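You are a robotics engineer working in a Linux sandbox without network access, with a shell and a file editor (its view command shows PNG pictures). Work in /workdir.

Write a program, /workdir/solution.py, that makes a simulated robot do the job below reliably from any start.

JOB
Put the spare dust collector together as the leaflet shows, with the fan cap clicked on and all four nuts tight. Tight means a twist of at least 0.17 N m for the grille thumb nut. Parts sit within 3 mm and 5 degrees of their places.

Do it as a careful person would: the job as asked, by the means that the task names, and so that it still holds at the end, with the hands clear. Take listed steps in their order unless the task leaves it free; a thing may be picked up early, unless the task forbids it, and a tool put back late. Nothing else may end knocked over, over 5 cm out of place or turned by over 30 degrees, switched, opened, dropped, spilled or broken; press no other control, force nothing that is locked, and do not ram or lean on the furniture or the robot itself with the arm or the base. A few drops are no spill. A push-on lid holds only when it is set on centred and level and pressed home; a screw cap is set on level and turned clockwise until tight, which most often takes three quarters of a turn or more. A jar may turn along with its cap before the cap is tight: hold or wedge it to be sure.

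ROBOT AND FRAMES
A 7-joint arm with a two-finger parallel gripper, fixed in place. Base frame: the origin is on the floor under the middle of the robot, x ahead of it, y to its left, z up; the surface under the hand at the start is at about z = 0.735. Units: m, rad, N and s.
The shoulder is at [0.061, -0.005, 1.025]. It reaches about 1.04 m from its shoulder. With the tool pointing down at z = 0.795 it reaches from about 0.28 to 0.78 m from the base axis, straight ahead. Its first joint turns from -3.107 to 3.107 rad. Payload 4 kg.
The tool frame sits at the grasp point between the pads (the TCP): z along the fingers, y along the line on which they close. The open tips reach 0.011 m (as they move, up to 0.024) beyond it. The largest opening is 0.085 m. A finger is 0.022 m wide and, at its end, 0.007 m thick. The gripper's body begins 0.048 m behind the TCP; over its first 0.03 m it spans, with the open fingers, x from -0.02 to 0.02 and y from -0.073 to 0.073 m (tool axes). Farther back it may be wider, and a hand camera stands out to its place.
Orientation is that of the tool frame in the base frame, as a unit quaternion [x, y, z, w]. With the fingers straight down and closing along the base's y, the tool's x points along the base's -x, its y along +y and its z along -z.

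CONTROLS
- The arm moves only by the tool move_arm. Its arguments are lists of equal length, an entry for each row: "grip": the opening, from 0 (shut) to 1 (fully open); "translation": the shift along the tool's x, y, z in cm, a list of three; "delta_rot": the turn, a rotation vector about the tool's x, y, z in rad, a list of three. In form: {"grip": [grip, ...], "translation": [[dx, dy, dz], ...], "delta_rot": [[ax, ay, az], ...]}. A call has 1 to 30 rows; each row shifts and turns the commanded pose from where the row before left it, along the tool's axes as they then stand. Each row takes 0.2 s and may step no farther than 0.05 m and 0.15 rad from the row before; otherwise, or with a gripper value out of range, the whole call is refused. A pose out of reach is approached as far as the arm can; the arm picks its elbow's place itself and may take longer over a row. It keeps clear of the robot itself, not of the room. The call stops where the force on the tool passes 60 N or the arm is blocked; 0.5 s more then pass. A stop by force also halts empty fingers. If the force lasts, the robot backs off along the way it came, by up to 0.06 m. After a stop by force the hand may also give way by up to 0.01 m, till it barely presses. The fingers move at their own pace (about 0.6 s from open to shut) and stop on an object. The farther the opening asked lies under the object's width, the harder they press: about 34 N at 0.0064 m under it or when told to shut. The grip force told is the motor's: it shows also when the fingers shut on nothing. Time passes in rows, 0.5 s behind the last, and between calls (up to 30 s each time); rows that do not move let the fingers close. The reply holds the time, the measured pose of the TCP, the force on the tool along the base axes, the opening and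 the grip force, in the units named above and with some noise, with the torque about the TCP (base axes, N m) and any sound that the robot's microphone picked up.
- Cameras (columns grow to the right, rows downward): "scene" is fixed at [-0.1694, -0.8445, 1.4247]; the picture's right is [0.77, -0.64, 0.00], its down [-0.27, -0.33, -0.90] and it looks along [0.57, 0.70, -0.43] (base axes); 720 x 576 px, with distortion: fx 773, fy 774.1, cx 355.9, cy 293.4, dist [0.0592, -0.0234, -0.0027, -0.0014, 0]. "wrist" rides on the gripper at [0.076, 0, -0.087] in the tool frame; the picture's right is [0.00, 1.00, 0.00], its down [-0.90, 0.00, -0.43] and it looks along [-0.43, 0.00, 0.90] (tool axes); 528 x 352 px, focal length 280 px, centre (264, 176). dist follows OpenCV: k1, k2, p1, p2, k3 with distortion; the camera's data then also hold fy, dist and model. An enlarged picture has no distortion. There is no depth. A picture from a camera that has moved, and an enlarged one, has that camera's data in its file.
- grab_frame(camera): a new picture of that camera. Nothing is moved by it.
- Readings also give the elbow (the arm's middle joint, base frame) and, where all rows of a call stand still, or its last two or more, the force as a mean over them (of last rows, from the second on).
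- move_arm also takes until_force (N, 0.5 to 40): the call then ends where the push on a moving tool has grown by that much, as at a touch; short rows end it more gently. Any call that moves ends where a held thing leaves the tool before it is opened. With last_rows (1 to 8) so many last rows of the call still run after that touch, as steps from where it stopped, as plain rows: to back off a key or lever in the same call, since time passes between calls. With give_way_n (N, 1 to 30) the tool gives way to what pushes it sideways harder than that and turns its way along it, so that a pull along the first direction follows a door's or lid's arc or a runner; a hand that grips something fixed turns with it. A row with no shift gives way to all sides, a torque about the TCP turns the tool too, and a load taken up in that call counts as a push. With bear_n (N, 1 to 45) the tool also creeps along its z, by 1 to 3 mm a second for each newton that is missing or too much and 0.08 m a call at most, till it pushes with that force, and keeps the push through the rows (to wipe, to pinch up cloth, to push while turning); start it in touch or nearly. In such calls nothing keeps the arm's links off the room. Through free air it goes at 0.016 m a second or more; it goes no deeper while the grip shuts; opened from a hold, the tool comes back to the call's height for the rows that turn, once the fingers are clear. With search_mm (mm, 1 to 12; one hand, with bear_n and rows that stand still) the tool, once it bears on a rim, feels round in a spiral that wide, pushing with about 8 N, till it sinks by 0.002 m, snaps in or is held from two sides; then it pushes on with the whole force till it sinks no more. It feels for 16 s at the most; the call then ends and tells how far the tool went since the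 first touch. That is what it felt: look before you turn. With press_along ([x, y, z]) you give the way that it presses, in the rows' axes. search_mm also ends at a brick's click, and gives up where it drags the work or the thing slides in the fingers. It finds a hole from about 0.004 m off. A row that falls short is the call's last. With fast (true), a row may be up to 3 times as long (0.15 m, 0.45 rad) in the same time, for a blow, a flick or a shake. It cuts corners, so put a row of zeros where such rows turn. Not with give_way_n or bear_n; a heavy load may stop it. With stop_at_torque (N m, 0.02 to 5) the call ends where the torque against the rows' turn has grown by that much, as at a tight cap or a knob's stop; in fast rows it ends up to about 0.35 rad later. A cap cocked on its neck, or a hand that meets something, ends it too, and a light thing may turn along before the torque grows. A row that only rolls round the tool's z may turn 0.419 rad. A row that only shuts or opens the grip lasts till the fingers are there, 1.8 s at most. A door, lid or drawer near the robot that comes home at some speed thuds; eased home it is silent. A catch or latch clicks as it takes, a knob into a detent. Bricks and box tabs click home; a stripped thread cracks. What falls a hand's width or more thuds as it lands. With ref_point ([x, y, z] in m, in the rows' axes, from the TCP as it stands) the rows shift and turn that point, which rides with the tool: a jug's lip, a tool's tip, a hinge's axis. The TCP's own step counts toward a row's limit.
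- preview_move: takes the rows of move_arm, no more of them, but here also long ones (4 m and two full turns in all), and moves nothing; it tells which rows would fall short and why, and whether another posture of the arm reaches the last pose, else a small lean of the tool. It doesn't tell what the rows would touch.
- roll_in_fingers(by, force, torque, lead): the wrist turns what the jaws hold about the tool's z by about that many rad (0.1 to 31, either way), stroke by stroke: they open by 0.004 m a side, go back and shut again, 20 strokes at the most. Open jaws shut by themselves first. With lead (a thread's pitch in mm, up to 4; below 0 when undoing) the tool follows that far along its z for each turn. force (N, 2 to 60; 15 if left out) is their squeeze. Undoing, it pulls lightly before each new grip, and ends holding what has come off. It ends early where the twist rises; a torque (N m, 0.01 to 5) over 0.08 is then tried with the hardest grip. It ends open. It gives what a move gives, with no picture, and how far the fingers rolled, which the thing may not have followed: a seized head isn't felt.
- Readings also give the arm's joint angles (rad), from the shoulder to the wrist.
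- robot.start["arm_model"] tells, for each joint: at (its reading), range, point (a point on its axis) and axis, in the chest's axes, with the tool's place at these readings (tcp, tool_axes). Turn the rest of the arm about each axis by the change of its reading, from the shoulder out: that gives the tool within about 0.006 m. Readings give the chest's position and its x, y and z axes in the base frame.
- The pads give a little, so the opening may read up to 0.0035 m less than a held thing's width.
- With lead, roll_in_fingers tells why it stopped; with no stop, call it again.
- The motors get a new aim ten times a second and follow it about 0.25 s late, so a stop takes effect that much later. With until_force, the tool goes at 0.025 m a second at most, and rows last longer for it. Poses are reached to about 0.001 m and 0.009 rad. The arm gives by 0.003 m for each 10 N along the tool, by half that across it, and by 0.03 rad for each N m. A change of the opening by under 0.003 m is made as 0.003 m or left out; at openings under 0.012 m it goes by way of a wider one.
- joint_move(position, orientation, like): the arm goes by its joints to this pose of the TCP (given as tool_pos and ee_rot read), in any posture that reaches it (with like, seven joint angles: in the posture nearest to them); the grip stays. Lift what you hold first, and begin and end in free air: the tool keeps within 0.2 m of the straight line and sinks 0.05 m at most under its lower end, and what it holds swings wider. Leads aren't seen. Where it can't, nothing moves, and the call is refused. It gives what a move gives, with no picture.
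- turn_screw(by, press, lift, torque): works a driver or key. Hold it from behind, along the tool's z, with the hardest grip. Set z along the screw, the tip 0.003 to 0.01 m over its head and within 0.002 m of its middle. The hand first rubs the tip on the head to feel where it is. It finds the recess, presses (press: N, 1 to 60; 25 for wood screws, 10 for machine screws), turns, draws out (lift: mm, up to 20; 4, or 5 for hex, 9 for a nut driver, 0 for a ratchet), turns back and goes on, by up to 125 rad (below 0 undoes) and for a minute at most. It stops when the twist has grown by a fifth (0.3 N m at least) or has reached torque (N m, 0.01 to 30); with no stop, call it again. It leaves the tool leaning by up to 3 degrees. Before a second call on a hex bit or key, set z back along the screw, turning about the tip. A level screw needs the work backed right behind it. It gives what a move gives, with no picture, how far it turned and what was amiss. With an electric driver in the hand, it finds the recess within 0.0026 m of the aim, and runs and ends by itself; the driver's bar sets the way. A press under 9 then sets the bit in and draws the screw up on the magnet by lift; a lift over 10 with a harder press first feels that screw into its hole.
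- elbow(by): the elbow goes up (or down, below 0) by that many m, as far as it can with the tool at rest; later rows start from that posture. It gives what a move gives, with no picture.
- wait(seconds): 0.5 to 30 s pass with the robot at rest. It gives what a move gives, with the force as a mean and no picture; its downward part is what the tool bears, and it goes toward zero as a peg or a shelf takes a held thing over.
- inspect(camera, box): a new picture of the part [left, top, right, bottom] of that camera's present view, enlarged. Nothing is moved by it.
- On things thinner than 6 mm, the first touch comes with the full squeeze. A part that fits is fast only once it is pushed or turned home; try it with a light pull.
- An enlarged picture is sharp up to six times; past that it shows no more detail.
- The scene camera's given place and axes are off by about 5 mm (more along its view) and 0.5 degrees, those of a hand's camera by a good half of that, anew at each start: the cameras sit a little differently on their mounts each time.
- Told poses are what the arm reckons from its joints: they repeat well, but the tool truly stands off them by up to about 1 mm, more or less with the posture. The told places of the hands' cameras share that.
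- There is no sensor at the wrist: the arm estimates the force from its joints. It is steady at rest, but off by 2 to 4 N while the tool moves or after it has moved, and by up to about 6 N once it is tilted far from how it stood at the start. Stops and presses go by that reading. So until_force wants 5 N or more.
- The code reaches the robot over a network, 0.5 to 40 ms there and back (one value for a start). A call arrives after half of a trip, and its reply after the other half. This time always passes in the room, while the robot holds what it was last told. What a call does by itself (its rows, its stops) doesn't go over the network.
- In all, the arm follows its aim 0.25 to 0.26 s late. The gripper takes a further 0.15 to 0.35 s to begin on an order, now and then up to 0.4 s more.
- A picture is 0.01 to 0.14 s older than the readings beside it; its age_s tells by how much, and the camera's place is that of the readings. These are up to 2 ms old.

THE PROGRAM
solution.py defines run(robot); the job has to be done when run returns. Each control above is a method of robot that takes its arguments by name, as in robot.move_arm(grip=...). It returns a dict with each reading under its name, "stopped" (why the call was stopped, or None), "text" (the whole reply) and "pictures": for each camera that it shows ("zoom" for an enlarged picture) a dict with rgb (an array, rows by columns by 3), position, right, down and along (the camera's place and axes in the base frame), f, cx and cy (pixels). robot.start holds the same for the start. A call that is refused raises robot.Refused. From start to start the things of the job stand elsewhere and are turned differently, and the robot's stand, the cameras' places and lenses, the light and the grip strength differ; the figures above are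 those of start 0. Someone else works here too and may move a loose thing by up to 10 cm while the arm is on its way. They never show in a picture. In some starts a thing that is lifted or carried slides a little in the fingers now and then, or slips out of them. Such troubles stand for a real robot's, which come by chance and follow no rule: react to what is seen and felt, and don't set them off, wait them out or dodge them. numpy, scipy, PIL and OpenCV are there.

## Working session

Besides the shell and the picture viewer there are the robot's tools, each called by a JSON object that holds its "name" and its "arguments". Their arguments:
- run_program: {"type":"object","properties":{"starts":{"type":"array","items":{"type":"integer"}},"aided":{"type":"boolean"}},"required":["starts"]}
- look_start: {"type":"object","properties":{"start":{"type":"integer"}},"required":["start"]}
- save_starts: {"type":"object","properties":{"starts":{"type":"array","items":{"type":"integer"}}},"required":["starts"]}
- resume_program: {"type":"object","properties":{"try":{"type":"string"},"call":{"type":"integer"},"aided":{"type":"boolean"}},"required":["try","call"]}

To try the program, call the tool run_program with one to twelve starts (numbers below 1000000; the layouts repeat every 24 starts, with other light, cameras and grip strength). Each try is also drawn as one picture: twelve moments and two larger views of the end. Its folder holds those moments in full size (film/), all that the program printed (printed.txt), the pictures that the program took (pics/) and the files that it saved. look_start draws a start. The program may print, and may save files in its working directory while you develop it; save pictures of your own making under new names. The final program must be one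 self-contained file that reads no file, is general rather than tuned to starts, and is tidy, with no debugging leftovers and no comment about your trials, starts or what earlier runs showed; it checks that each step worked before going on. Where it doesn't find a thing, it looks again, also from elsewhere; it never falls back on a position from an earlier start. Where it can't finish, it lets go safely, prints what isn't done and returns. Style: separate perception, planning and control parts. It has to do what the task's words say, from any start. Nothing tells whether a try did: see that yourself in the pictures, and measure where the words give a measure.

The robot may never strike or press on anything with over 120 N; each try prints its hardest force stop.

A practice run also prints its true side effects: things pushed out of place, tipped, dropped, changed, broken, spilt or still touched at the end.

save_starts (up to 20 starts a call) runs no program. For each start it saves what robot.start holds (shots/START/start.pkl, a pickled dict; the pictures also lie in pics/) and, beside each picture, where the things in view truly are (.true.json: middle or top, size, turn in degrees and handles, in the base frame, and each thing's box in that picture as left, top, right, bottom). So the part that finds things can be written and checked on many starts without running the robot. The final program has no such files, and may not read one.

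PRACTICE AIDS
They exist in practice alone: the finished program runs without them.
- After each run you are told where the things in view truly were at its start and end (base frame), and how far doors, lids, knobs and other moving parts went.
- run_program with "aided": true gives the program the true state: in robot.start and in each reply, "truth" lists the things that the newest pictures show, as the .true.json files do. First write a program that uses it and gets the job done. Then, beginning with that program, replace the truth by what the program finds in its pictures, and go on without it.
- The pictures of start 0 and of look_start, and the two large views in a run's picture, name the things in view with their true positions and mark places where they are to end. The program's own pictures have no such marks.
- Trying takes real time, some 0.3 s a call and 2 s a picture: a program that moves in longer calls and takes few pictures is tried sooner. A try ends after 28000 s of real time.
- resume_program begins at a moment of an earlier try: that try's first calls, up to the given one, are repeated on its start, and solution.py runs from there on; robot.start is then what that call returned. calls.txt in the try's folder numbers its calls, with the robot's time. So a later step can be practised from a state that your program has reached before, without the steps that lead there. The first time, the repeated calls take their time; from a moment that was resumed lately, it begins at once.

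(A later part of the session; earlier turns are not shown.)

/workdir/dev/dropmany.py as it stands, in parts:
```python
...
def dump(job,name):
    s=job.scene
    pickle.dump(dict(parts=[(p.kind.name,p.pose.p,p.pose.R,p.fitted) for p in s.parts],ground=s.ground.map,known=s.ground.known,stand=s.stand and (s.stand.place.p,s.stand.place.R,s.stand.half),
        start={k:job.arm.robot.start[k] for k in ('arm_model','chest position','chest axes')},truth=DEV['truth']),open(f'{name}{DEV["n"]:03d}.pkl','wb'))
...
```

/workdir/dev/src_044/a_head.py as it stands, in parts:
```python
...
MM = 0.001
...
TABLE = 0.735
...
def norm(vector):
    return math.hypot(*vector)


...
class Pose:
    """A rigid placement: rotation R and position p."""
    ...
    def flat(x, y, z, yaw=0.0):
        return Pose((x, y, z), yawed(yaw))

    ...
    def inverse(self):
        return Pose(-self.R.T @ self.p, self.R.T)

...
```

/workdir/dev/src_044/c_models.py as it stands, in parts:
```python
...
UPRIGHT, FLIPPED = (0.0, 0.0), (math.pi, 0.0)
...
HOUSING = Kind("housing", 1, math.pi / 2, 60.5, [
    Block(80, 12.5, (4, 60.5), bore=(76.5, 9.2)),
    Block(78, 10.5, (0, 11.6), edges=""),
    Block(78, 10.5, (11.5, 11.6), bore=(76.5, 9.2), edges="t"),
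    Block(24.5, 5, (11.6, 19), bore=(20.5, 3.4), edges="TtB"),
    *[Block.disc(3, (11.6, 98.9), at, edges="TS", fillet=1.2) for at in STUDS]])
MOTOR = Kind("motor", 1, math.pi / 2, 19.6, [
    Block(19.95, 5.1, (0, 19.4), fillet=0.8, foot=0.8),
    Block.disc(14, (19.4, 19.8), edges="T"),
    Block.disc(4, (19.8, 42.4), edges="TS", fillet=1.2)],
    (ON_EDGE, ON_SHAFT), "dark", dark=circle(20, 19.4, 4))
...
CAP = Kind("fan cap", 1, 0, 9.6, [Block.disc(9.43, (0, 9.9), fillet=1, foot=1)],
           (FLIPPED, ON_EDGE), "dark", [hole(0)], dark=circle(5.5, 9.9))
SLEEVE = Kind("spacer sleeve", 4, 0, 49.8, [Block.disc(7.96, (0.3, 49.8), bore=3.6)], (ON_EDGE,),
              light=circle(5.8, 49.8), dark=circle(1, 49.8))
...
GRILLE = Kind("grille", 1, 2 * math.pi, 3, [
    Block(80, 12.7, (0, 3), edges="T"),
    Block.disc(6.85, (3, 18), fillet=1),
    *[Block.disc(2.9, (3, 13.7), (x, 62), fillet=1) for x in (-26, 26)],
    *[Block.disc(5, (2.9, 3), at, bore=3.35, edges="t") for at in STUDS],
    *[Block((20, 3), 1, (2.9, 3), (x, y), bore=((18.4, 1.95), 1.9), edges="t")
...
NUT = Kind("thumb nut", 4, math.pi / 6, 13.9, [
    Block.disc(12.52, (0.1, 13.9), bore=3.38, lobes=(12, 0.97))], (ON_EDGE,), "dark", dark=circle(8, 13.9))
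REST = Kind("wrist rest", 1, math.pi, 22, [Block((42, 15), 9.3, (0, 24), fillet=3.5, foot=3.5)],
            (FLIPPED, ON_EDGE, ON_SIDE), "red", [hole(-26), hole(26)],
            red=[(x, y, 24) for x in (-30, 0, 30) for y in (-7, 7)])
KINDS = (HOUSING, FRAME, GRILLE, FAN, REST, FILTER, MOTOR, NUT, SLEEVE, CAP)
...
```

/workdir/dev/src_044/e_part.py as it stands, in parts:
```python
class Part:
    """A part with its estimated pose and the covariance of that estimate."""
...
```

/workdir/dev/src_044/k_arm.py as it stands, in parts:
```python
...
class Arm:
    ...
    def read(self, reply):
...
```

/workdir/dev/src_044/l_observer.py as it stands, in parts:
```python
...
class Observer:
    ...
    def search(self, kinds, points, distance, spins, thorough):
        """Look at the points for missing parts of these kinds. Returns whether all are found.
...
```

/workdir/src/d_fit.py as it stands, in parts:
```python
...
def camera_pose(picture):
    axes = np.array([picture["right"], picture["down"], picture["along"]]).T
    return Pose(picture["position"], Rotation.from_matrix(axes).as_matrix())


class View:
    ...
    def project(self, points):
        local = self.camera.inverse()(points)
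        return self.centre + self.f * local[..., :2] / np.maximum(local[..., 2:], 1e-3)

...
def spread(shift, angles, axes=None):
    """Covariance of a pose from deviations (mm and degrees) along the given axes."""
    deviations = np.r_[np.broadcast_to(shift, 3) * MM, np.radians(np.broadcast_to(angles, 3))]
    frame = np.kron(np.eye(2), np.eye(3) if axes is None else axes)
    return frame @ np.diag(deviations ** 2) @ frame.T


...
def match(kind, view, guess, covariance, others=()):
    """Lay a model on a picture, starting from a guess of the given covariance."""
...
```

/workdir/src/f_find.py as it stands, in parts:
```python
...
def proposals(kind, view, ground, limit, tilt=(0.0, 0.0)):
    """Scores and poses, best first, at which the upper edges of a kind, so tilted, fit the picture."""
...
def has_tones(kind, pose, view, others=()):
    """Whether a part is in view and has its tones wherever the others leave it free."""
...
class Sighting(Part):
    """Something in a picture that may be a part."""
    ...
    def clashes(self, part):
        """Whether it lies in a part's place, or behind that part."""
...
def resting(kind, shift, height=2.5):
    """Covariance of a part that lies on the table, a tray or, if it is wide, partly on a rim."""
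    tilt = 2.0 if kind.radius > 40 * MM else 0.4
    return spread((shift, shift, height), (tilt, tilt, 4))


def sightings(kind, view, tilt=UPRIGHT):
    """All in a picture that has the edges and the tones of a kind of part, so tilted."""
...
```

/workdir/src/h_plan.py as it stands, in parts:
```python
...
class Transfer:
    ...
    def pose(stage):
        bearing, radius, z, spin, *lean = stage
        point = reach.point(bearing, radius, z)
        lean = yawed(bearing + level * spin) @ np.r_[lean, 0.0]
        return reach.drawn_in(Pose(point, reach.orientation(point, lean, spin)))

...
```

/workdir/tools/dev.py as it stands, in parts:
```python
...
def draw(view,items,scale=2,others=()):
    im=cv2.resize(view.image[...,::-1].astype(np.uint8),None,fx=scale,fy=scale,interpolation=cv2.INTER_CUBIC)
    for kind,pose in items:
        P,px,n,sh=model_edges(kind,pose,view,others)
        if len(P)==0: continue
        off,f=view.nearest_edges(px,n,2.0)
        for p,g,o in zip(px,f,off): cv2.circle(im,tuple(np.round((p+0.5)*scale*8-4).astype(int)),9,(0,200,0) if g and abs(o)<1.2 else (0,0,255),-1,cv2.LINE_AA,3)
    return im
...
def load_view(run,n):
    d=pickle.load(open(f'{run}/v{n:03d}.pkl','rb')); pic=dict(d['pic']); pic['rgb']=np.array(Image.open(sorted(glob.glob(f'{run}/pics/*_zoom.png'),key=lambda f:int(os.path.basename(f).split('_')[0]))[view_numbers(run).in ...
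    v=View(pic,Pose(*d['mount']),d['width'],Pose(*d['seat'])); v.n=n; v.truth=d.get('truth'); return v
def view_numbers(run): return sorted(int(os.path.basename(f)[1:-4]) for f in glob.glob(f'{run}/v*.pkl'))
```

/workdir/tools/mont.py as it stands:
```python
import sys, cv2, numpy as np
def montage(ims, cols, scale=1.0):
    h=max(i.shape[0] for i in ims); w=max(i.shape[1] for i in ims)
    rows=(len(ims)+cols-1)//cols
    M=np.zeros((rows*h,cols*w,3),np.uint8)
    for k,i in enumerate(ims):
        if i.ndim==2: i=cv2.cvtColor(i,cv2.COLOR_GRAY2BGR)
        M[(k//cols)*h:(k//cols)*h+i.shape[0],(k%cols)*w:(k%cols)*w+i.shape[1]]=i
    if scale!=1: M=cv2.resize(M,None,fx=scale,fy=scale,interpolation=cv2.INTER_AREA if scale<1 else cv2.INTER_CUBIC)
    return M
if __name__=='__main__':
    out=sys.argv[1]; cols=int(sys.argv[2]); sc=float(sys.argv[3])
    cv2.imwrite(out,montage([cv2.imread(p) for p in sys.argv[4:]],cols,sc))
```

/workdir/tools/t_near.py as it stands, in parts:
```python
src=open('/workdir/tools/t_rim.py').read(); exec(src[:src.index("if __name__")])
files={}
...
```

```bash
cd /workdir && cat src/f_find.py | sed -n 1,215p; cat tools/dev.py; cat tools/show.py
```

```text
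def ground_point(view, pixel, height):
    ray = view.rays(pixel)
    return view.camera.p + ray * (height - view.camera.p[2]) / min(ray[2], -0.5)


def proposals(kind, view, ground, limit, tilt=(0.0, 0.0)):
    """Scores and poses, best first, at which the upper edges of a kind, so tilted, fit the picture."""
    attitude = kind.lying(tilt)
    rows = kind.visible_edges(attitude.inverse()((0.0, 0.0, 0.4)))
    rows = np.c_[attitude(rows[:, :3]), rows[:, 3:6] @ attitude.R.T]
    face, span = (np.median(rows[:, 2]), 12 * MM) if any(tilt) else (kind.face, 6 * MM)
    rows = rows[np.abs(rows[:, 2] - face) < span]
    rows = rows[np.random.default_rng(0).permutation(len(rows))[:72]]
    radius = np.hypot(rows[:, 0], rows[:, 1]).max() if any(tilt) else kind.radius

    height = ground + face
    centre = ground_point(view, view.size / 2, height)
    plane = Pose(centre, yawed(math.atan2(view.camera.R[1, 0], view.camera.R[0, 0])) @ np.diag([1, -1, -1]))
    pixel = norm(centre - view.camera.p) / view.f
    cell = max(pixel, min(radius / 20, 2.5 * MM))
    outline = plane.inverse()([ground_point(view, view.size * corner, height)
                               for corner in ((0, 0), (1, 0), (1, 1), (0, 1))])[:, :2]
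    pad = math.ceil(radius / cell) + 1
    low = np.maximum(outline.min(0), -0.35) - pad * cell
    size = ((np.minimum(outline.max(0), 0.35) + pad * cell - low) / cell).astype(int)
    grid = np.stack([*np.meshgrid(*(low[k] + cell * np.arange(size[k]) for k in (0, 1))),
                     np.zeros(size[::-1])], -1)
    pixels = view.project(plane(grid)).astype(np.float32)
    nearness = []
    for distances in view.distances:
        near = np.exp(-(distances * pixel / (1.3 * cell)) ** 2).astype(np.float32)
        near -= 0.6 * cv2.blur(near, (int(12 * cell / pixel),) * 2)
        nearness.append(cv2.remap(near, pixels, None, cv2.INTER_LINEAR, borderValue=0.2))

    yaws = np.arange(0, math.tau if any(tilt) else max(kind.period, 1e-3), 2 * cell / radius)
    best = np.full(size[::-1] - 2 * pad, -np.inf, np.float32)
    best_yaw = np.zeros_like(best)
    for yaw in yaws:
        rotation = (plane.R.T @ yawed(yaw))[:2]
        offsets = pad + np.round(rows[:, :3] @ rotation.T / cell).astype(int)
        score = np.zeros_like(best)
        for (x, y), k in zip(offsets, direction_bins((rows[:, 3:6] @ rotation.T)[:, ::-1] * (-1, 1))):
            score += nearness[k][y:y + best.shape[0], x:x + best.shape[1]]
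        best_yaw[score > best] = yaw
        best = np.maximum(best, score)
    best /= len(rows)
    poses = []
    while len(poses) < limit and best.max() > 0.33:
        y, x = np.unravel_index(best.argmax(), best.shape)
        place = Pose.flat(*plane(grid[y + pad, x + pad])[:2], ground, best_yaw[y, x])
        poses.append((best[y, x], place @ attitude))
        cv2.circle(best, (int(x), int(y)), int(0.7 * kind.half.min() / cell), 0, -1)
    return poses


TONES = {"dark": lambda r, g, b: r + g + b < 2.0,
         "light": lambda r, g, b: r + g + b > 2.2,
         "red": lambda r, g, b: r > 1.15 * max(g, b) and r > 0.7,
         "teal": lambda r, g, b: g > 1.08 * r}


def has_tones(kind, pose, view, others=()):
    """Whether a part is in view and has its tones wherever the others leave it free."""
    on_side = abs(pose.R[2, 2]) < 0.85
    for tone, points in ({kind.body: kind.core} if on_side else kind.tones).items():
        points = pose(points)
        free = points[view.shows(points, others)]
        if not view.shows(points).any():
            return False
        if tone and len(free) and not TONES[tone](*np.median(view.colours(free), axis=0) / view.white):
            return False
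    return True


def way_up(kind, pose, view, others):
    """Over 0 if hollows, or the lack of them, show that the pose has the right side up; else under 0."""
    eye, votes = unit(pose.inverse()(view.camera.p)), []
    height, sign = (0.0, 1) if eye[2] < 0 else (kind.height, -1)
    for *hollow, limit in kind.hollows:
        inside, around = (pose(points * MM + height * UP) for points in hollow)
        if abs(eye[2]) > 0.25 and view.shows(np.vstack([inside, around]), others).all():
            shade = np.percentile(view.colours(inside)[:, 0], 30) / np.median(view.colours(around)[:, 0])
            votes.append(sign * np.clip((limit - shade) / 0.18, -1, 1) * abs(eye[2]))
    return np.mean(votes) if votes else 0.0


class Sighting(Part):
    """Something in a picture that may be a part."""

    def __init__(self, kind, found, view):
        super().__init__(kind, found.pose, found.covariance + spread(1, 0.5))
        self.merit = found.support + 0.3 * found.share
        self.eye = view.camera.p

    def clashes(self, part):
        """Whether it lies in a part's place, or behind that part."""
        local = part.pose.inverse()
        points = local(self.pose(self.kind.skin * (0.8, 0.8, 1))) - part.kind.middle
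        points = points[np.abs(points[:, 2]) < part.kind.height / 2 + 20 * MM, :2]
        corner = min(part.kind.half.min(), part.kind.blocks[0].radius)
        inside = ((Block.depth(points, part.kind.half, corner) < 0)
                  & (np.hypot(points[:, 0], points[:, 1]) < part.kind.radius))
        face = local(self.pose([(0, 0, self.kind.face)]))
        return inside.any() or part.kind.hides(face, local(self.eye), 0.0).any()


def resting(kind, shift, height=2.5):
    """Covariance of a part that lies on the table, a tray or, if it is wide, partly on a rim."""
    tilt = 2.0 if kind.radius > 40 * MM else 0.4
    return spread((shift, shift, height), (tilt, tilt, 4))


def sightings(kind, view, tilt=UPRIGHT):
    """All in a picture that has the edges and the tones of a kind of part, so tilted."""
    ground, *doubts = {HOUSING: (0, 4, 8), GRILLE: (7, 2, 5)}.get(kind, (2, 2, 2.5))
    least = {CAP: 0.87, REST: 0.8, MOTOR: 0.65}.get(kind, 0.57) if tilt == UPRIGHT else 0.72
    limit = kind.count + (6 if kind.radius < 0.02 else 2)
    poses = [pose for _, pose in proposals(kind, view, TABLE + ground * MM, limit, tilt)]
    if kind in (FRAME, GRILLE):
        poses += [pose @ Pose(R=yawed(kind.period / 2)) for pose in poses]
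    matches = [match(kind, view, pose, resting(kind, *doubts)) for pose in poses]
    return [Sighting(kind, found, view) for found in matches
            if found.support > least and found.share > 0.4 and has_tones(kind, found.pose, view)]


def tilts_of(kind):
    """The tilts at which a part that has fallen is looked for: lying flat, or leaning on something."""
    steps = (0.16, 0.38, 0.62) if kind.wide else (0.3, 0.6) if kind.radius > 0.04 else (0.35, 0.75, 1.15)
    ways = 4 if kind is GRILLE else 2 if kind.period == math.pi else 1
    axes = ((1, 0), (0, 1), (-1, 0), (0, -1))[:ways]
    leaning = [(x * step, y * step) for x, y in axes for step in steps]
    if kind is MOTOR:
        leaning += [tuple(step * yawed(roll)[:2, 0]) for roll in (-0.5, 0.5) for step in (0.6, 1.2, 1.8, 2.3)]
    elif kind is FAN:
        leaning += [(0.9, 0.0), (1.2, 0.0)]
    return [tilt for tilt in kind.tilts if tilt != FLIPPED] + leaning


def settled(part, others, gap=5 * MM, overlap=4 * MM):
    """Whether a part rests on the table, on a tray or on the others, without reaching into them."""
    skin, tray = part.pose(part.kind.skin), (12 if part.kind.radius > 30 * MM else 3) * MM
    gaps = np.min([skin[:, 2] - TABLE] + [kind.distance(pose.inverse()(skin)) for kind, pose in others], 0)
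    touches = [part.kind.distance((part.pose.inverse() @ pose)(kind.skin)).min() for kind, pose in others]
    return min([gaps.min() - tray, *touches]) < gap and (gaps < -overlap).mean() < 0.05


def agreed(kind, pose, covariance, views, others):
    """A model laid on several views in turn: how well they show its edges (0 to 1), and the part."""
    part = Part(kind, pose, covariance)
    for view in views:
        found = match(kind, view, part.pose, part.covariance + spread(0.5, 0.5), others)
        if found.support > 0.35:
            part.fuse(found, view)
        elif view is views[0]:
            return 0.0, part
    checks = [match(kind, view, part.pose, spread(0.4, 0.5), others) for view in views]
    return (sum(found.support * found.share for found in checks)
            / sum(0.3 + 0.7 * found.share for found in checks)), part


def suspects(kind, views, others):
    """Up to four places, best first, where the views show what may be a part, however it lies."""
    top = max([TABLE + 3 * MM] + [pose((0, 0, other.height))[2] for other, pose in others])
    guesses = [guess for ground in np.arange(TABLE + 2 * MM, top, 14 * MM) for tilt in tilts_of(kind)
               for guess in proposals(kind, views[0], ground, 3 + kind.count, tilt)]
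    tried, fits, chosen = [], [], []
    for _, pose in sorted(guesses, key=lambda guess: -guess[0]):
        offsets = [pose.inverse() @ other for other in tried]
        if (len(tried) < 60 and not any(norm(off.p) < 5 * MM and off.tilt < 0.2 for off in offsets)
                and views[0].shows(pose(kind.skin), others).mean() > 0.3
                and has_tones(kind, pose, views[0], others)
                and settled(Part(kind, pose, None), others, 14 * MM)):
            tried.append(pose)
            fits.append(agreed(kind, pose, spread((2, 2, 7), (7, 7, 5)), views, others))
    for merit, part in sorted(fits, key=lambda fit: -fit[0]):
        if (merit > 0.48 and settled(part, others, 12 * MM, 8 * MM)
                and all(norm(part.middle - other.middle) > 12 * MM for other in chosen)):
            chosen.append(part)
    return chosen[:4]


def likeliest(kind, pose, views, others):
    """The merit and the part that views agree on near a pose: either way up, flat rather than leaning."""
    fits = []
    for guess in [pose, kind.upturned(pose)] if FLIPPED in kind.tilts else [pose]:
        merit, part = agreed(kind, guess, spread((3, 3, 4), (5, 5, 4)), views, others)
        fits.append((merit, part))
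        like, lying = kind.steady(part.pose)
        off = like @ lying.inverse()
        if off.tilt < 0.45:
            level = Pose.flat(*part.middle[:2], TABLE + 2 * MM, off.yaw) @ lying
            merit, part = agreed(kind, level, spread((1.5, 1.5, 2.5), (0.4, 0.4, 4)), views, others)
            fits.append((merit + 0.04, part))

    def rank(fit):
        votes = sum(way_up(kind, fit[1].pose, view, others) for view in views)
        return fit[0] + 0.1 * votes - 0.004 * fit[1].pose.tilt

    merit, part = max(((merit - 0.25 * (not settled(part, others)), part) for merit, part in fits), key=rank)
    part.pose = kind.steady(part.pose)[0]
    return merit, part


def wall_sign(wall, view):
    """+1 if the wall on a housing pose's -y side bears the switch, -1 if it has vents, else 0."""
    row = wall(np.array([(x, -80, 32) for x in np.arange(-50, 50, 0.5)]) * MM)
    switch = wall(np.array([(x, -80, z) for x in (54, 56, 58) for z in (30, 33, 36)]) * MM)
    facing = -unit(view.camera.p - switch[0]) @ wall.R[:, 1]
    if facing < 0.13 or not view.shows(np.vstack([row, switch])).all():
        return 0
    colours = view.colours(row)
    red, green, _ = np.median(view.colours(switch), axis=0) / colours.mean(0)
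    grey = colours.mean(1)
import sys,pickle,json,os,glob,time
sys.path.insert(0,'/workdir/tools')
from mont import montage
for f in sorted(glob.glob('/workdir/src/[a-y]_*.py')): exec(compile(open(f).read(),f,'exec'))
np.set_printoptions(suppress=True,linewidth=200,precision=2)
TK={'dust collector housing':HOUSING,'fan motor':MOTOR,'fan wheel':FAN,'fan cap':CAP,'wrist rest':REST,'pleated filter':FILTER,'grille thumb nut':NUT,'spacer sleeve':SLEEVE,'filter frame':FRAME,'slotted grille':GRILLE}
def tpose(t): return Pose.flat(t['centre'][0],t['centre'][1],t['foot_top_z'][0] if t['tilt']<1 else t['centre'][2]-0.009,np.radians(t['yaw']))
def draw(view,items,scale=2,others=()):
    im=cv2.resize(view.image[...,::-1].astype(np.uint8),None,fx=scale,fy=scale,interpolation=cv2.INTER_CUBIC)
    for kind,pose in items:
        P,px,n,sh=model_edges(kind,pose,view,others)
        if len(P)==0: continue
        off,f=view.nearest_edges(px,n,2.0)
        for p,g,o in zip(px,f,off): cv2.circle(im,tuple(np.round((p+0.5)*scale*8-4).astype(int)),9,(0,200,0) if g and abs(o)<1.2 else (0,0,255),-1,cv2.LINE_AA,3)
    return im
from PIL import Image
def load_view(run,n):
    d=pickle.load(open(f'{run}/v{n:03d}.pkl','rb')); pic=dict(d['pic']); pic['rgb']=np.array(Image.open(sorted(glob.glob(f'{run}/pics/*_zoom.png'),key=lambda f:int(os.path.basename(f).split('_')[0]))[view_numbers(run).index(n)]).convert('RGB'))
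    v=View(pic,Pose(*d['mount']),d['width'],Pose(*d['seat'])); v.n=n; v.truth=d.get('truth'); return v
def view_numbers(run): return sorted(int(os.path.basename(f)[1:-4]) for f in glob.glob(f'{run}/v*.pkl'))
# usage: show.py out cols scale run:n run:n ...
exec(open('/workdir/tools/dev.py').read())
ims=[]
for a in sys.argv[4:]:
    r,n=a.split(':'); v=load_view('/workdir/runs/'+r,int(n)); im=np.ascontiguousarray(v.image[...,::-1].astype(np.uint8))
    cv2.putText(im,a,(4,14),0,0.5,(255,0,255),1,cv2.LINE_AA); ims.append(im)
cv2.imwrite(sys.argv[1],montage(ims,int(sys.argv[2]),float(sys.argv[3])))
```

```bash
cd /workdir && export OMP_NUM_THREADS=1 OPENBLAS_NUM_THREADS=1 && cat > tools/t_miss.py <<'E'
exec(open('/workdir/tools/dev.py').read())
run='runs/046_start226'; P=Pose.flat(0.516,0.331,TABLE,0)
ims=[]
for n in view_numbers(run):
    if n>400: break
    d=pickle.load(open(f'{run}/v{n:03d}.pkl','rb')); pic=d['pic']; cam=camera_pose(pic)@Pose(*d['mount']); l=cam.inverse()(P.p); px=np.array([pic['cx'],pic['cy']])+pic['f']*l[:2]/l[2]
    if not(10<px[0]<518 and 10<px[1]<342): continue
    v=load_view(run,n)
    pr=proposals(CAP,v,TABLE+2*MM,12)
    rank=[(i,round(float(s),2)) for i,(s,p) in enumerate(pr) if norm((p.p-P.p)[:2])<6*MM]
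    f=match(CAP,v,P,resting(CAP,2,2.5))
    print(n,px,'dist %.2f'%l[2],'rank',rank,'sup %.2f share %.2f'%(f.support,f.share),has_tones(CAP,f.pose,v),len([s for s in sightings(CAP,v) if norm((s.pose.p-P.p)[:2])<6*MM]),'floor %.1f'%v.floor)
    im=draw(v,[(CAP,f.pose)],6); x,y=(px*6).astype(int); im=cv2.copyMakeBorder(im,150,150,150,150,0); ims.append(im[y:y+300,x:x+300].copy())
cv2.imwrite('view/miss226.png',montage(ims[:8],4,1))
E
python3 tools/t_miss.py; sed -n 1,175p src/c_models.py | grep -n -A8 "^CAP"
```

```text
13 [449.25 315.19] dist 0.45 rank [(1, 0.45)] sup 0.76 share 1.00 True 0 floor 2.4
27 [298.14 217.89] dist 0.42 rank [(0, 0.46)] sup 0.73 share 1.00 True 0 floor 1.8
58 [ 42.64 214.99] dist 0.32 rank [(0, 0.51)] sup 0.84 share 1.00 True 0 floor 1.7
70 [344.01 155.11] dist 0.31 rank [(0, 0.51)] sup 0.57 share 1.00 True 0 floor 1.8
72 [352.01 327.78] dist 0.34 rank [(0, 0.51)] sup 0.72 share 1.00 True 0 floor 2.0
217 [340.24 171.97] dist 0.41 rank [(0, 0.44)] sup 0.62 share 1.00 True 0 floor 1.7
219 [299.26 221.21] dist 0.42 rank [(0, 0.43)] sup 0.74 share 1.00 True 0 floor 1.7
245 [165.   178.44] dist 0.31 rank [(0, 0.48)] sup 0.77 share 1.00 True 0 floor 1.6
247 [ 37.79 215.15] dist 0.32 rank [(0, 0.52)] sup 0.82 share 1.00 True 0 floor 1.6
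249 [343.12 152.88] dist 0.31 rank [(0, 0.55)] sup 0.62 share 1.00 True 0 floor 1.7
251 [350.54 326.16] dist 0.34 rank [] sup 0.92 share 0.41 True 0 floor 1.9
323 [298.21 219.87] dist 0.42 rank [(0, 0.44)] sup 0.79 share 1.00 True 0 floor 1.8
352 [ 41.43 216.14] dist 0.32 rank [(0, 0.43)] sup 0.80 share 1.00 True 0 floor 1.6
362 [345.78 152.33] dist 0.31 rank [(0, 0.5)] sup 0.73 share 1.00 True 0 floor 1.7
364 [353.18 327.03] dist 0.34 rank [] sup 0.50 share 0.31 False 0 floor 2.0
393 [337.48 172.74] dist 0.41 rank [(0, 0.48)] sup 0.69 share 1.00 True 0 floor 1.6
395 [297.61 220.08] dist 0.42 rank [(0, 0.48)] sup 0.74 share 1.00 True 0 floor 1.7
110:CAP = Kind("fan cap", 1, 0, 9.6, [Block.disc(9.43, (0, 9.9), fillet=1, foot=1)],
111-           (FLIPPED, ON_EDGE), "dark", [hole(0)], dark=circle(5.5, 9.9))
112-
113-SLEEVE = Kind("spacer sleeve", 4, 0, 49.8, [Block.disc(7.96, (0.3, 49.8), bore=3.6)], (ON_EDGE,),
114-              light=circle(5.8, 49.8), dark=circle(1, 49.8))
115-
116-FRAME = Kind("filter frame", 1, math.pi, 22.2, [
117-    Block(80, 12.5, (0.3, 22.1), bore=(76.9, 9.5)),
118-    Block(78, 10.5, (0, 5), edges=""),
```

View /workdir/view/miss226.png

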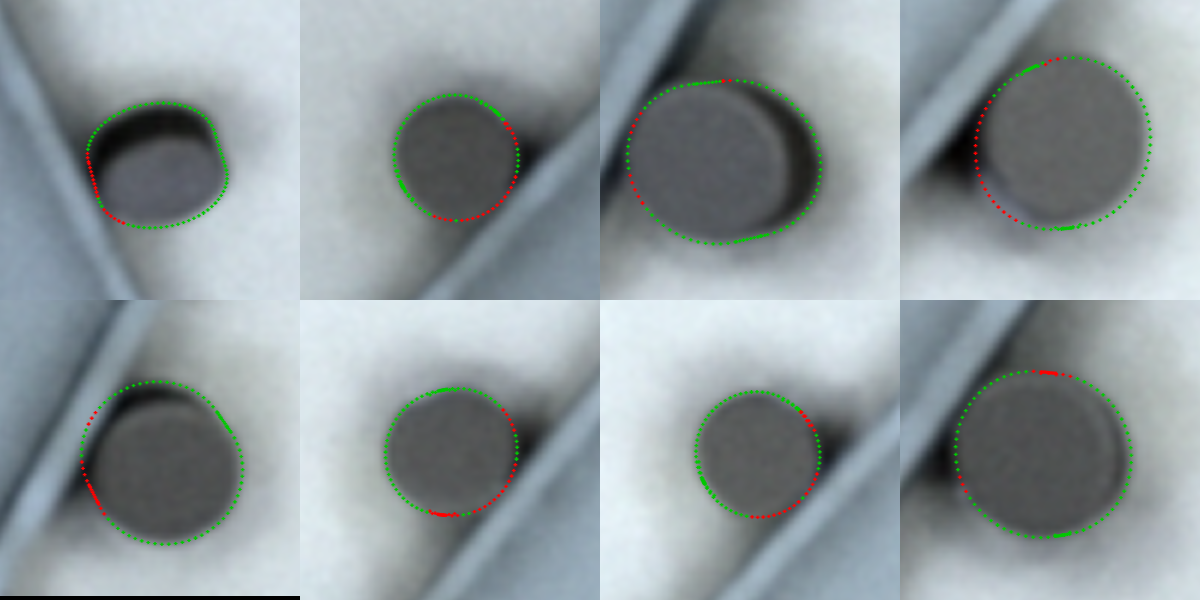

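```bash
cd /workdir && export OMP_NUM_THREADS=1 OPENBLAS_NUM_THREADS=1 && cat tools/t_margin.py; sed -n 1,25p tools/t_rim.py; ls runs | cut -c1-3 | uniq -c | tr '\n' ' '; ls runs/043_start410/pics | wc -l
```

```text
import glob,re,collections,numpy as np,sys
S=collections.defaultdict(list)
for f in sorted(glob.glob('runs/0[34]*/log.txt')):
    run=f.split('/')[1]
    if run[:3] not in('030','031','033','037','038') and run[:3]<'042': continue
    L=[l for l in open(f) if 'elbow' not in l]
    M=[re.search(r'match v(\d+) (.*): sup ([\d.]+) share ([\d.]+)',l) for l in L]
    for i,l in enumerate(L):
        m=re.search(r' take (.*) from tilt (\d+)',l)
        if m and int(m[2])<15 and M[i-1] and M[i-2]:
            S[m[1],'1approach .6'].append((float(M[i-2][3]),run)); S[m[1],'2between .45'].append((float(M[i-1][3]),run))
            for k in (1,2,3):
                if M[i+k:] and M[i+k] and M[i+k][2]==m[1] and not any('SETBACK' in x for x in L[i:i+7]): S[m[1],'3held .45'].append((float(M[i+k][3]),run))
        if ' let_go' in l and M[i+1:] and M[i+1] and not 'SETBACK' in ''.join(L[i:i+6]): S[M[i+1][2],'4seated .5'].append((float(M[i+1][3]),run))
        if ' lower' in l and M[i-1]: S[M[i-1][2],'5base .55'].append((float(M[i-1][3]),run))
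for k in sorted(S):
    v=sorted(S[k]); print(f'{k[0]:14s}{k[1]:14s} n{len(v):4d} med {v[len(v)//2][0]:.2f} low',' '.join(f'{a:.2f}({r[9:]})' for a,r in v[:5]))
exec(open('/workdir/tools/dev.py').read())
KN={k.name:k for k in KINDS}
def load_scene(f):
    d=pickle.load(open(f,'rb')); sc=Scene(); sc.ground.map=d['ground']
    sc.parts=[Part(KN[n],Pose(p,R),spread(1,1)) for n,p,R in d['parts']]; sc.parts[0].fitted=True
    return sc
if __name__=='__main__':
  lays=[int(a) for a in sys.argv[1:]]; ims=[]
  for f in sorted(glob.glob('runs/*/scene.pkl')):
    n=int(f.split('start')[1].split('/')[0])
    if n%24 not in lays: continue
    sc=load_scene(f); reach=Reach(pickle.load(open(f'shots/{n%24}/start.pkl','rb')))
    if sc.ground.map.shape!=(1000,550) or not sc.of_kind(CAP,False): continue
    cap=sc.of_kind(CAP,False)[0]; t0=time.time(); sc.ground.find_rims(); print('%.1fs'%(time.time()-t0),end=' ')
    r,c=sc.ground.cells(cap.middle); im=sc.ground.map[r-22:r+22,c-22:c+22]
    im=cv2.cvtColor(cv2.resize((255-np.minimum(im,2)*35-170*np.minimum(1,sc.ground.rims[r-22:r+22,c-22:c+22])).astype(np.uint8),None,fx=8,fy=8,interpolation=0),cv2.COLOR_GRAY2BGR)
    rows=[]
    for cost,g,_ in level_moves(CAP):
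        tool=cap.pose@g.tool
        if cost<0.45 and reach.allows(tool): rows.append((cost+taking_cost(sc,cap,g)+reach.strain(tool),cost,g,tool))
    rows.sort(key=lambda r:r[0])
    print(f[5:18],' | '.join('%.2f p%.0f d%.0f a%.0f'%(t,math.degrees(g.pitch),math.degrees(math.atan2(tool.R[1,1],tool.R[0,1]))%180,(abs(cost-0.22)<1e-6)*5.5) for t,cost,g,tool in rows[:4]+[r for r in rows if abs(r[1]-0.22)>1e-6][:1]))
    P=lambda p:tuple((((p[:2]-sc.ground.CORNER)/0.002-(c-22,r-22)+0.5)*8).astype(int))
    for p in footprints(rows[0][3],rows[0][2].opening): cv2.circle(im,P(p),2,(0,0,255),-1)
    cv2.circle(im,P(cap.middle),38,(255,0,0),1); cv2.putText(im,f[5:17],(3,14),0,0.5,(255,0,255))
      1 003       1 004       1 005       1 006       1 007       1 008       1 009       1 010       1 011       1 012       1 013       1 014       1 015       3 016       8 017       6 018       1 019       1 020       1 021       1 022      12 023       8 024       1 025       8 029      12 030      12 031      10 032      12 033      12 034       8 035      12 036      12 037      12 038       8 039       1 040       6 041      12 042      12 043      12 044      12 045      12 046 362
```

```bash
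cd /workdir && export OMP_NUM_THREADS=1 OPENBLAS_NUM_THREADS=1 && cat > tools/t_fp.py <<'E'
src=open('/workdir/tools/t_rim.py').read(); exec(src[:src.index("if __name__")])
import re
cv2.setNumThreads(1)
def all_sightings(kind, view, tilt=UPRIGHT):
    ground, *doubts = {HOUSING: (0, 4, 8), GRILLE: (7, 2, 5)}.get(kind, (2, 2, 2.5))
    limit = kind.count + (6 if kind.radius < 0.02 else 2)
    poses = [pose for _, pose in proposals(kind, view, TABLE + ground * MM, limit, tilt)]
    matches = [match(kind, view, pose, resting(kind, *doubts)) for pose in poses]
    return [(found.support,found.share,Sighting(kind, found, view),has_tones(kind, found.pose, view)) for found in matches if found.support > 0.45 and found.share > 0.4]
runs=sorted(glob.glob('runs/04[346]*'))[int(sys.argv[1])::2]
out=[]
for run in runs:
    L=open(run+'/log.txt').read(); a=int(re.search(r'#(\d+) \S+ \S+ find_housing',L)[1]); m=re.search(r'#(\d+) \S+ \S+ find_parts (.*)',L); b=int(m[1])
    short={k.name[-4:].strip():k for k in KINDS}
    parts=[Part(short[n],Pose.flat(float(x)*MM,float(y)*MM,TABLE+float(z)*MM,math.radians(float(w))),spread(1,1)) for n,x,y,z,w in re.findall(r'(\w+)\[(\S+) (\S+) (\S+) y(\S+) t',m[2])]
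    if not any(p.kind is CAP for p in parts): parts.append(Part(CAP,Pose.flat(0.516,0.331,TABLE),spread(1,1)))
    for n in view_numbers(run):
        if not a<n<=b: continue
        v=load_view(run,n)
        for kind in (CAP,REST,MOTOR,NUT,SLEEVE):
            for sup,share,s,tones in all_sightings(kind,v):
                true=[i for i,p in enumerate(parts) if p.kind is kind and norm((p.middle-s.middle)[:2])<8*MM]
                out.append(dict(run=run,n=n,kind=kind.name,sup=sup,share=share,tones=tones,true=true[0] if true else None,clash=any(s.clashes(p) for p in parts),p=s.pose.p,R=s.pose.R))
    pickle.dump(out,open(f'/tmp/fp{sys.argv[1]}.pkl','wb')); print(run,flush=True)
E
(python3 tools/t_fp.py 0 > /tmp/fp0.log 2>&1 & python3 tools/t_fp.py 1 > /tmp/fp1.log 2>&1 & wait); tail -n 2 /tmp/fp?.log
```

```text
==> /tmp/fp0.log <==
runs/046_start227
runs/046_start230

==> /tmp/fp1.log <==
runs/046_start229
runs/046_start231
```

```bash
cd /workdir && cat > tools/t_fp2.py <<'E'
import pickle,collections,numpy as np
D=pickle.load(open('/tmp/fp0.pkl','rb'))+pickle.load(open('/tmp/fp1.pkl','rb'))
for kind in sorted({d['kind'] for d in D}):
    best=collections.defaultdict(float)
    for d in D:
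        if d['kind']==kind and d['true'] is not None and d['tones']: best[d['run'][-3:],d['true']]=max(best[d['run'][-3:],d['true']],d['sup'])
    print(kind,'true best low:',' '.join(f'{v:.2f}({k[0]})' for k,v in sorted(best.items(),key=lambda x:x[1])[:6]))
    for cl in (False,True):
        fp=sorted([d for d in D if d['kind']==kind and d['true'] is None and d['tones'] and d['clash']==cl],key=lambda d:-d['sup'])
        print('   FP clash',cl,len(fp),'n>.6',sum(d['sup']>.6 for d in fp),'n>.7',sum(d['sup']>.7 for d in fp),' '.join(f"{d['sup']:.2f}({d['run'][-3:]}:{d['n']})" for d in fp[:8]))
E
python3 tools/t_fp2.py
cat > tools/t_fp3.py <<'E'
exec(open('/workdir/tools/dev.py').read())
D=pickle.load(open('/tmp/fp0.pkl','rb'))+pickle.load(open('/tmp/fp1.pkl','rb')); KN={k.name:k for k in KINDS}
ims=[]
for name,cnt in (('fan cap',18),('wrist rest',6)):
  for d in sorted([d for d in D if d['kind']==name and d['true'] is None and d['tones'] and not d['clash']],key=lambda d:-d['sup'])[:cnt]:
    v=load_view(d['run'],d['n']); P=Pose(d['p'],d['R']); s=4 if name=='fan cap' else 1; im=draw(v,[(KN[name],P)],s); x,y=np.maximum((v.project(P.p)*s).astype(int),0); im=cv2.copyMakeBorder(im,100,300,100,300,0)[y:y+200,x:x+200].copy()
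    cv2.putText(im,f"{d['sup']:.2f} {d['run'][-3:]}:{d['n']}",(3,14),0,0.5,(255,0,255),1,cv2.LINE_AA); ims.append(im)
cv2.imwrite('view/fp.png',montage(ims,6,1))
E
python3 tools/t_fp3.py
```

```text
fan cap true best low: 0.84(226) 0.88(418) 0.89(216) 0.89(408) 0.98(427) 1.00(410)
   FP clash False 596 n>.6 190 n>.7 51 0.93(231:43) 0.93(419:49) 0.93(420:45) 0.86(426:39) 0.83(416:39) 0.80(415:37) 0.80(431:37) 0.80(419:45)
   FP clash True 257 n>.6 128 n>.7 44 1.00(409:46) 1.00(424:29) 0.96(218:80) 0.95(430:49) 0.95(420:39) 0.90(416:25) 0.88(218:38) 0.88(410:35)
motor true best low: 0.83(426) 0.86(408) 0.87(417) 0.87(411) 0.88(431) 0.88(229)
   FP clash False 52 n>.6 0 n>.7 0 0.56(219:38) 0.56(226:100) 0.54(219:40) 0.54(412:47) 0.54(409:32) 0.53(415:31) 0.52(418:39) 0.52(227:45)
   FP clash True 168 n>.6 46 n>.7 1 0.71(423:27) 0.69(412:26) 0.68(413:21) 0.68(410:27) 0.68(219:28) 0.68(415:19) 0.67(410:19) 0.67(409:20)
spacer sleeve true best low: 0.65(430) 0.65(226) 0.65(222) 0.67(431) 0.68(231) 0.68(423)
   FP clash False 11 n>.6 0 n>.7 0 0.59(419:47) 0.55(424:49) 0.53(413:41) 0.53(221:42) 0.51(421:41) 0.50(411:42) 0.50(230:41) 0.50(229:44)
   FP clash True 94 n>.6 6 n>.7 0 0.68(227:41) 0.65(419:41) 0.65(218:36) 0.65(219:36) 0.64(223:35) 0.60(420:37) 0.56(230:35) 0.56(413:35)
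thumb nut true best low: 0.58(230) 0.61(429) 0.65(423) 0.67(410) 0.69(231) 0.71(230)
   FP clash False 12 n>.6 0 n>.7 0 0.57(216:41) 0.56(408:41) 0.55(410:41) 0.52(223:41) 0.51(430:51) 0.51(429:41) 0.50(420:43) 0.50(219:42)
   FP clash True 2 n>.6 0 n>.7 0 0.54(230:27) 0.47(223:27)
wrist rest true best low: 0.95(418) 0.95(431) 0.97(414) 0.97(417) 0.98(422) 0.98(411)
   FP clash False 122 n>.6 67 n>.7 28 0.91(218:50) 0.84(230:29) 0.84(427:29) 0.84(419:51) 0.82(408:19) 0.81(419:25) 0.80(422:49) 0.80(230:47)
   FP clash True 3 n>.6 1 n>.7 0 0.64(419:43) 0.58(414:27) 0.57(421:27)
```

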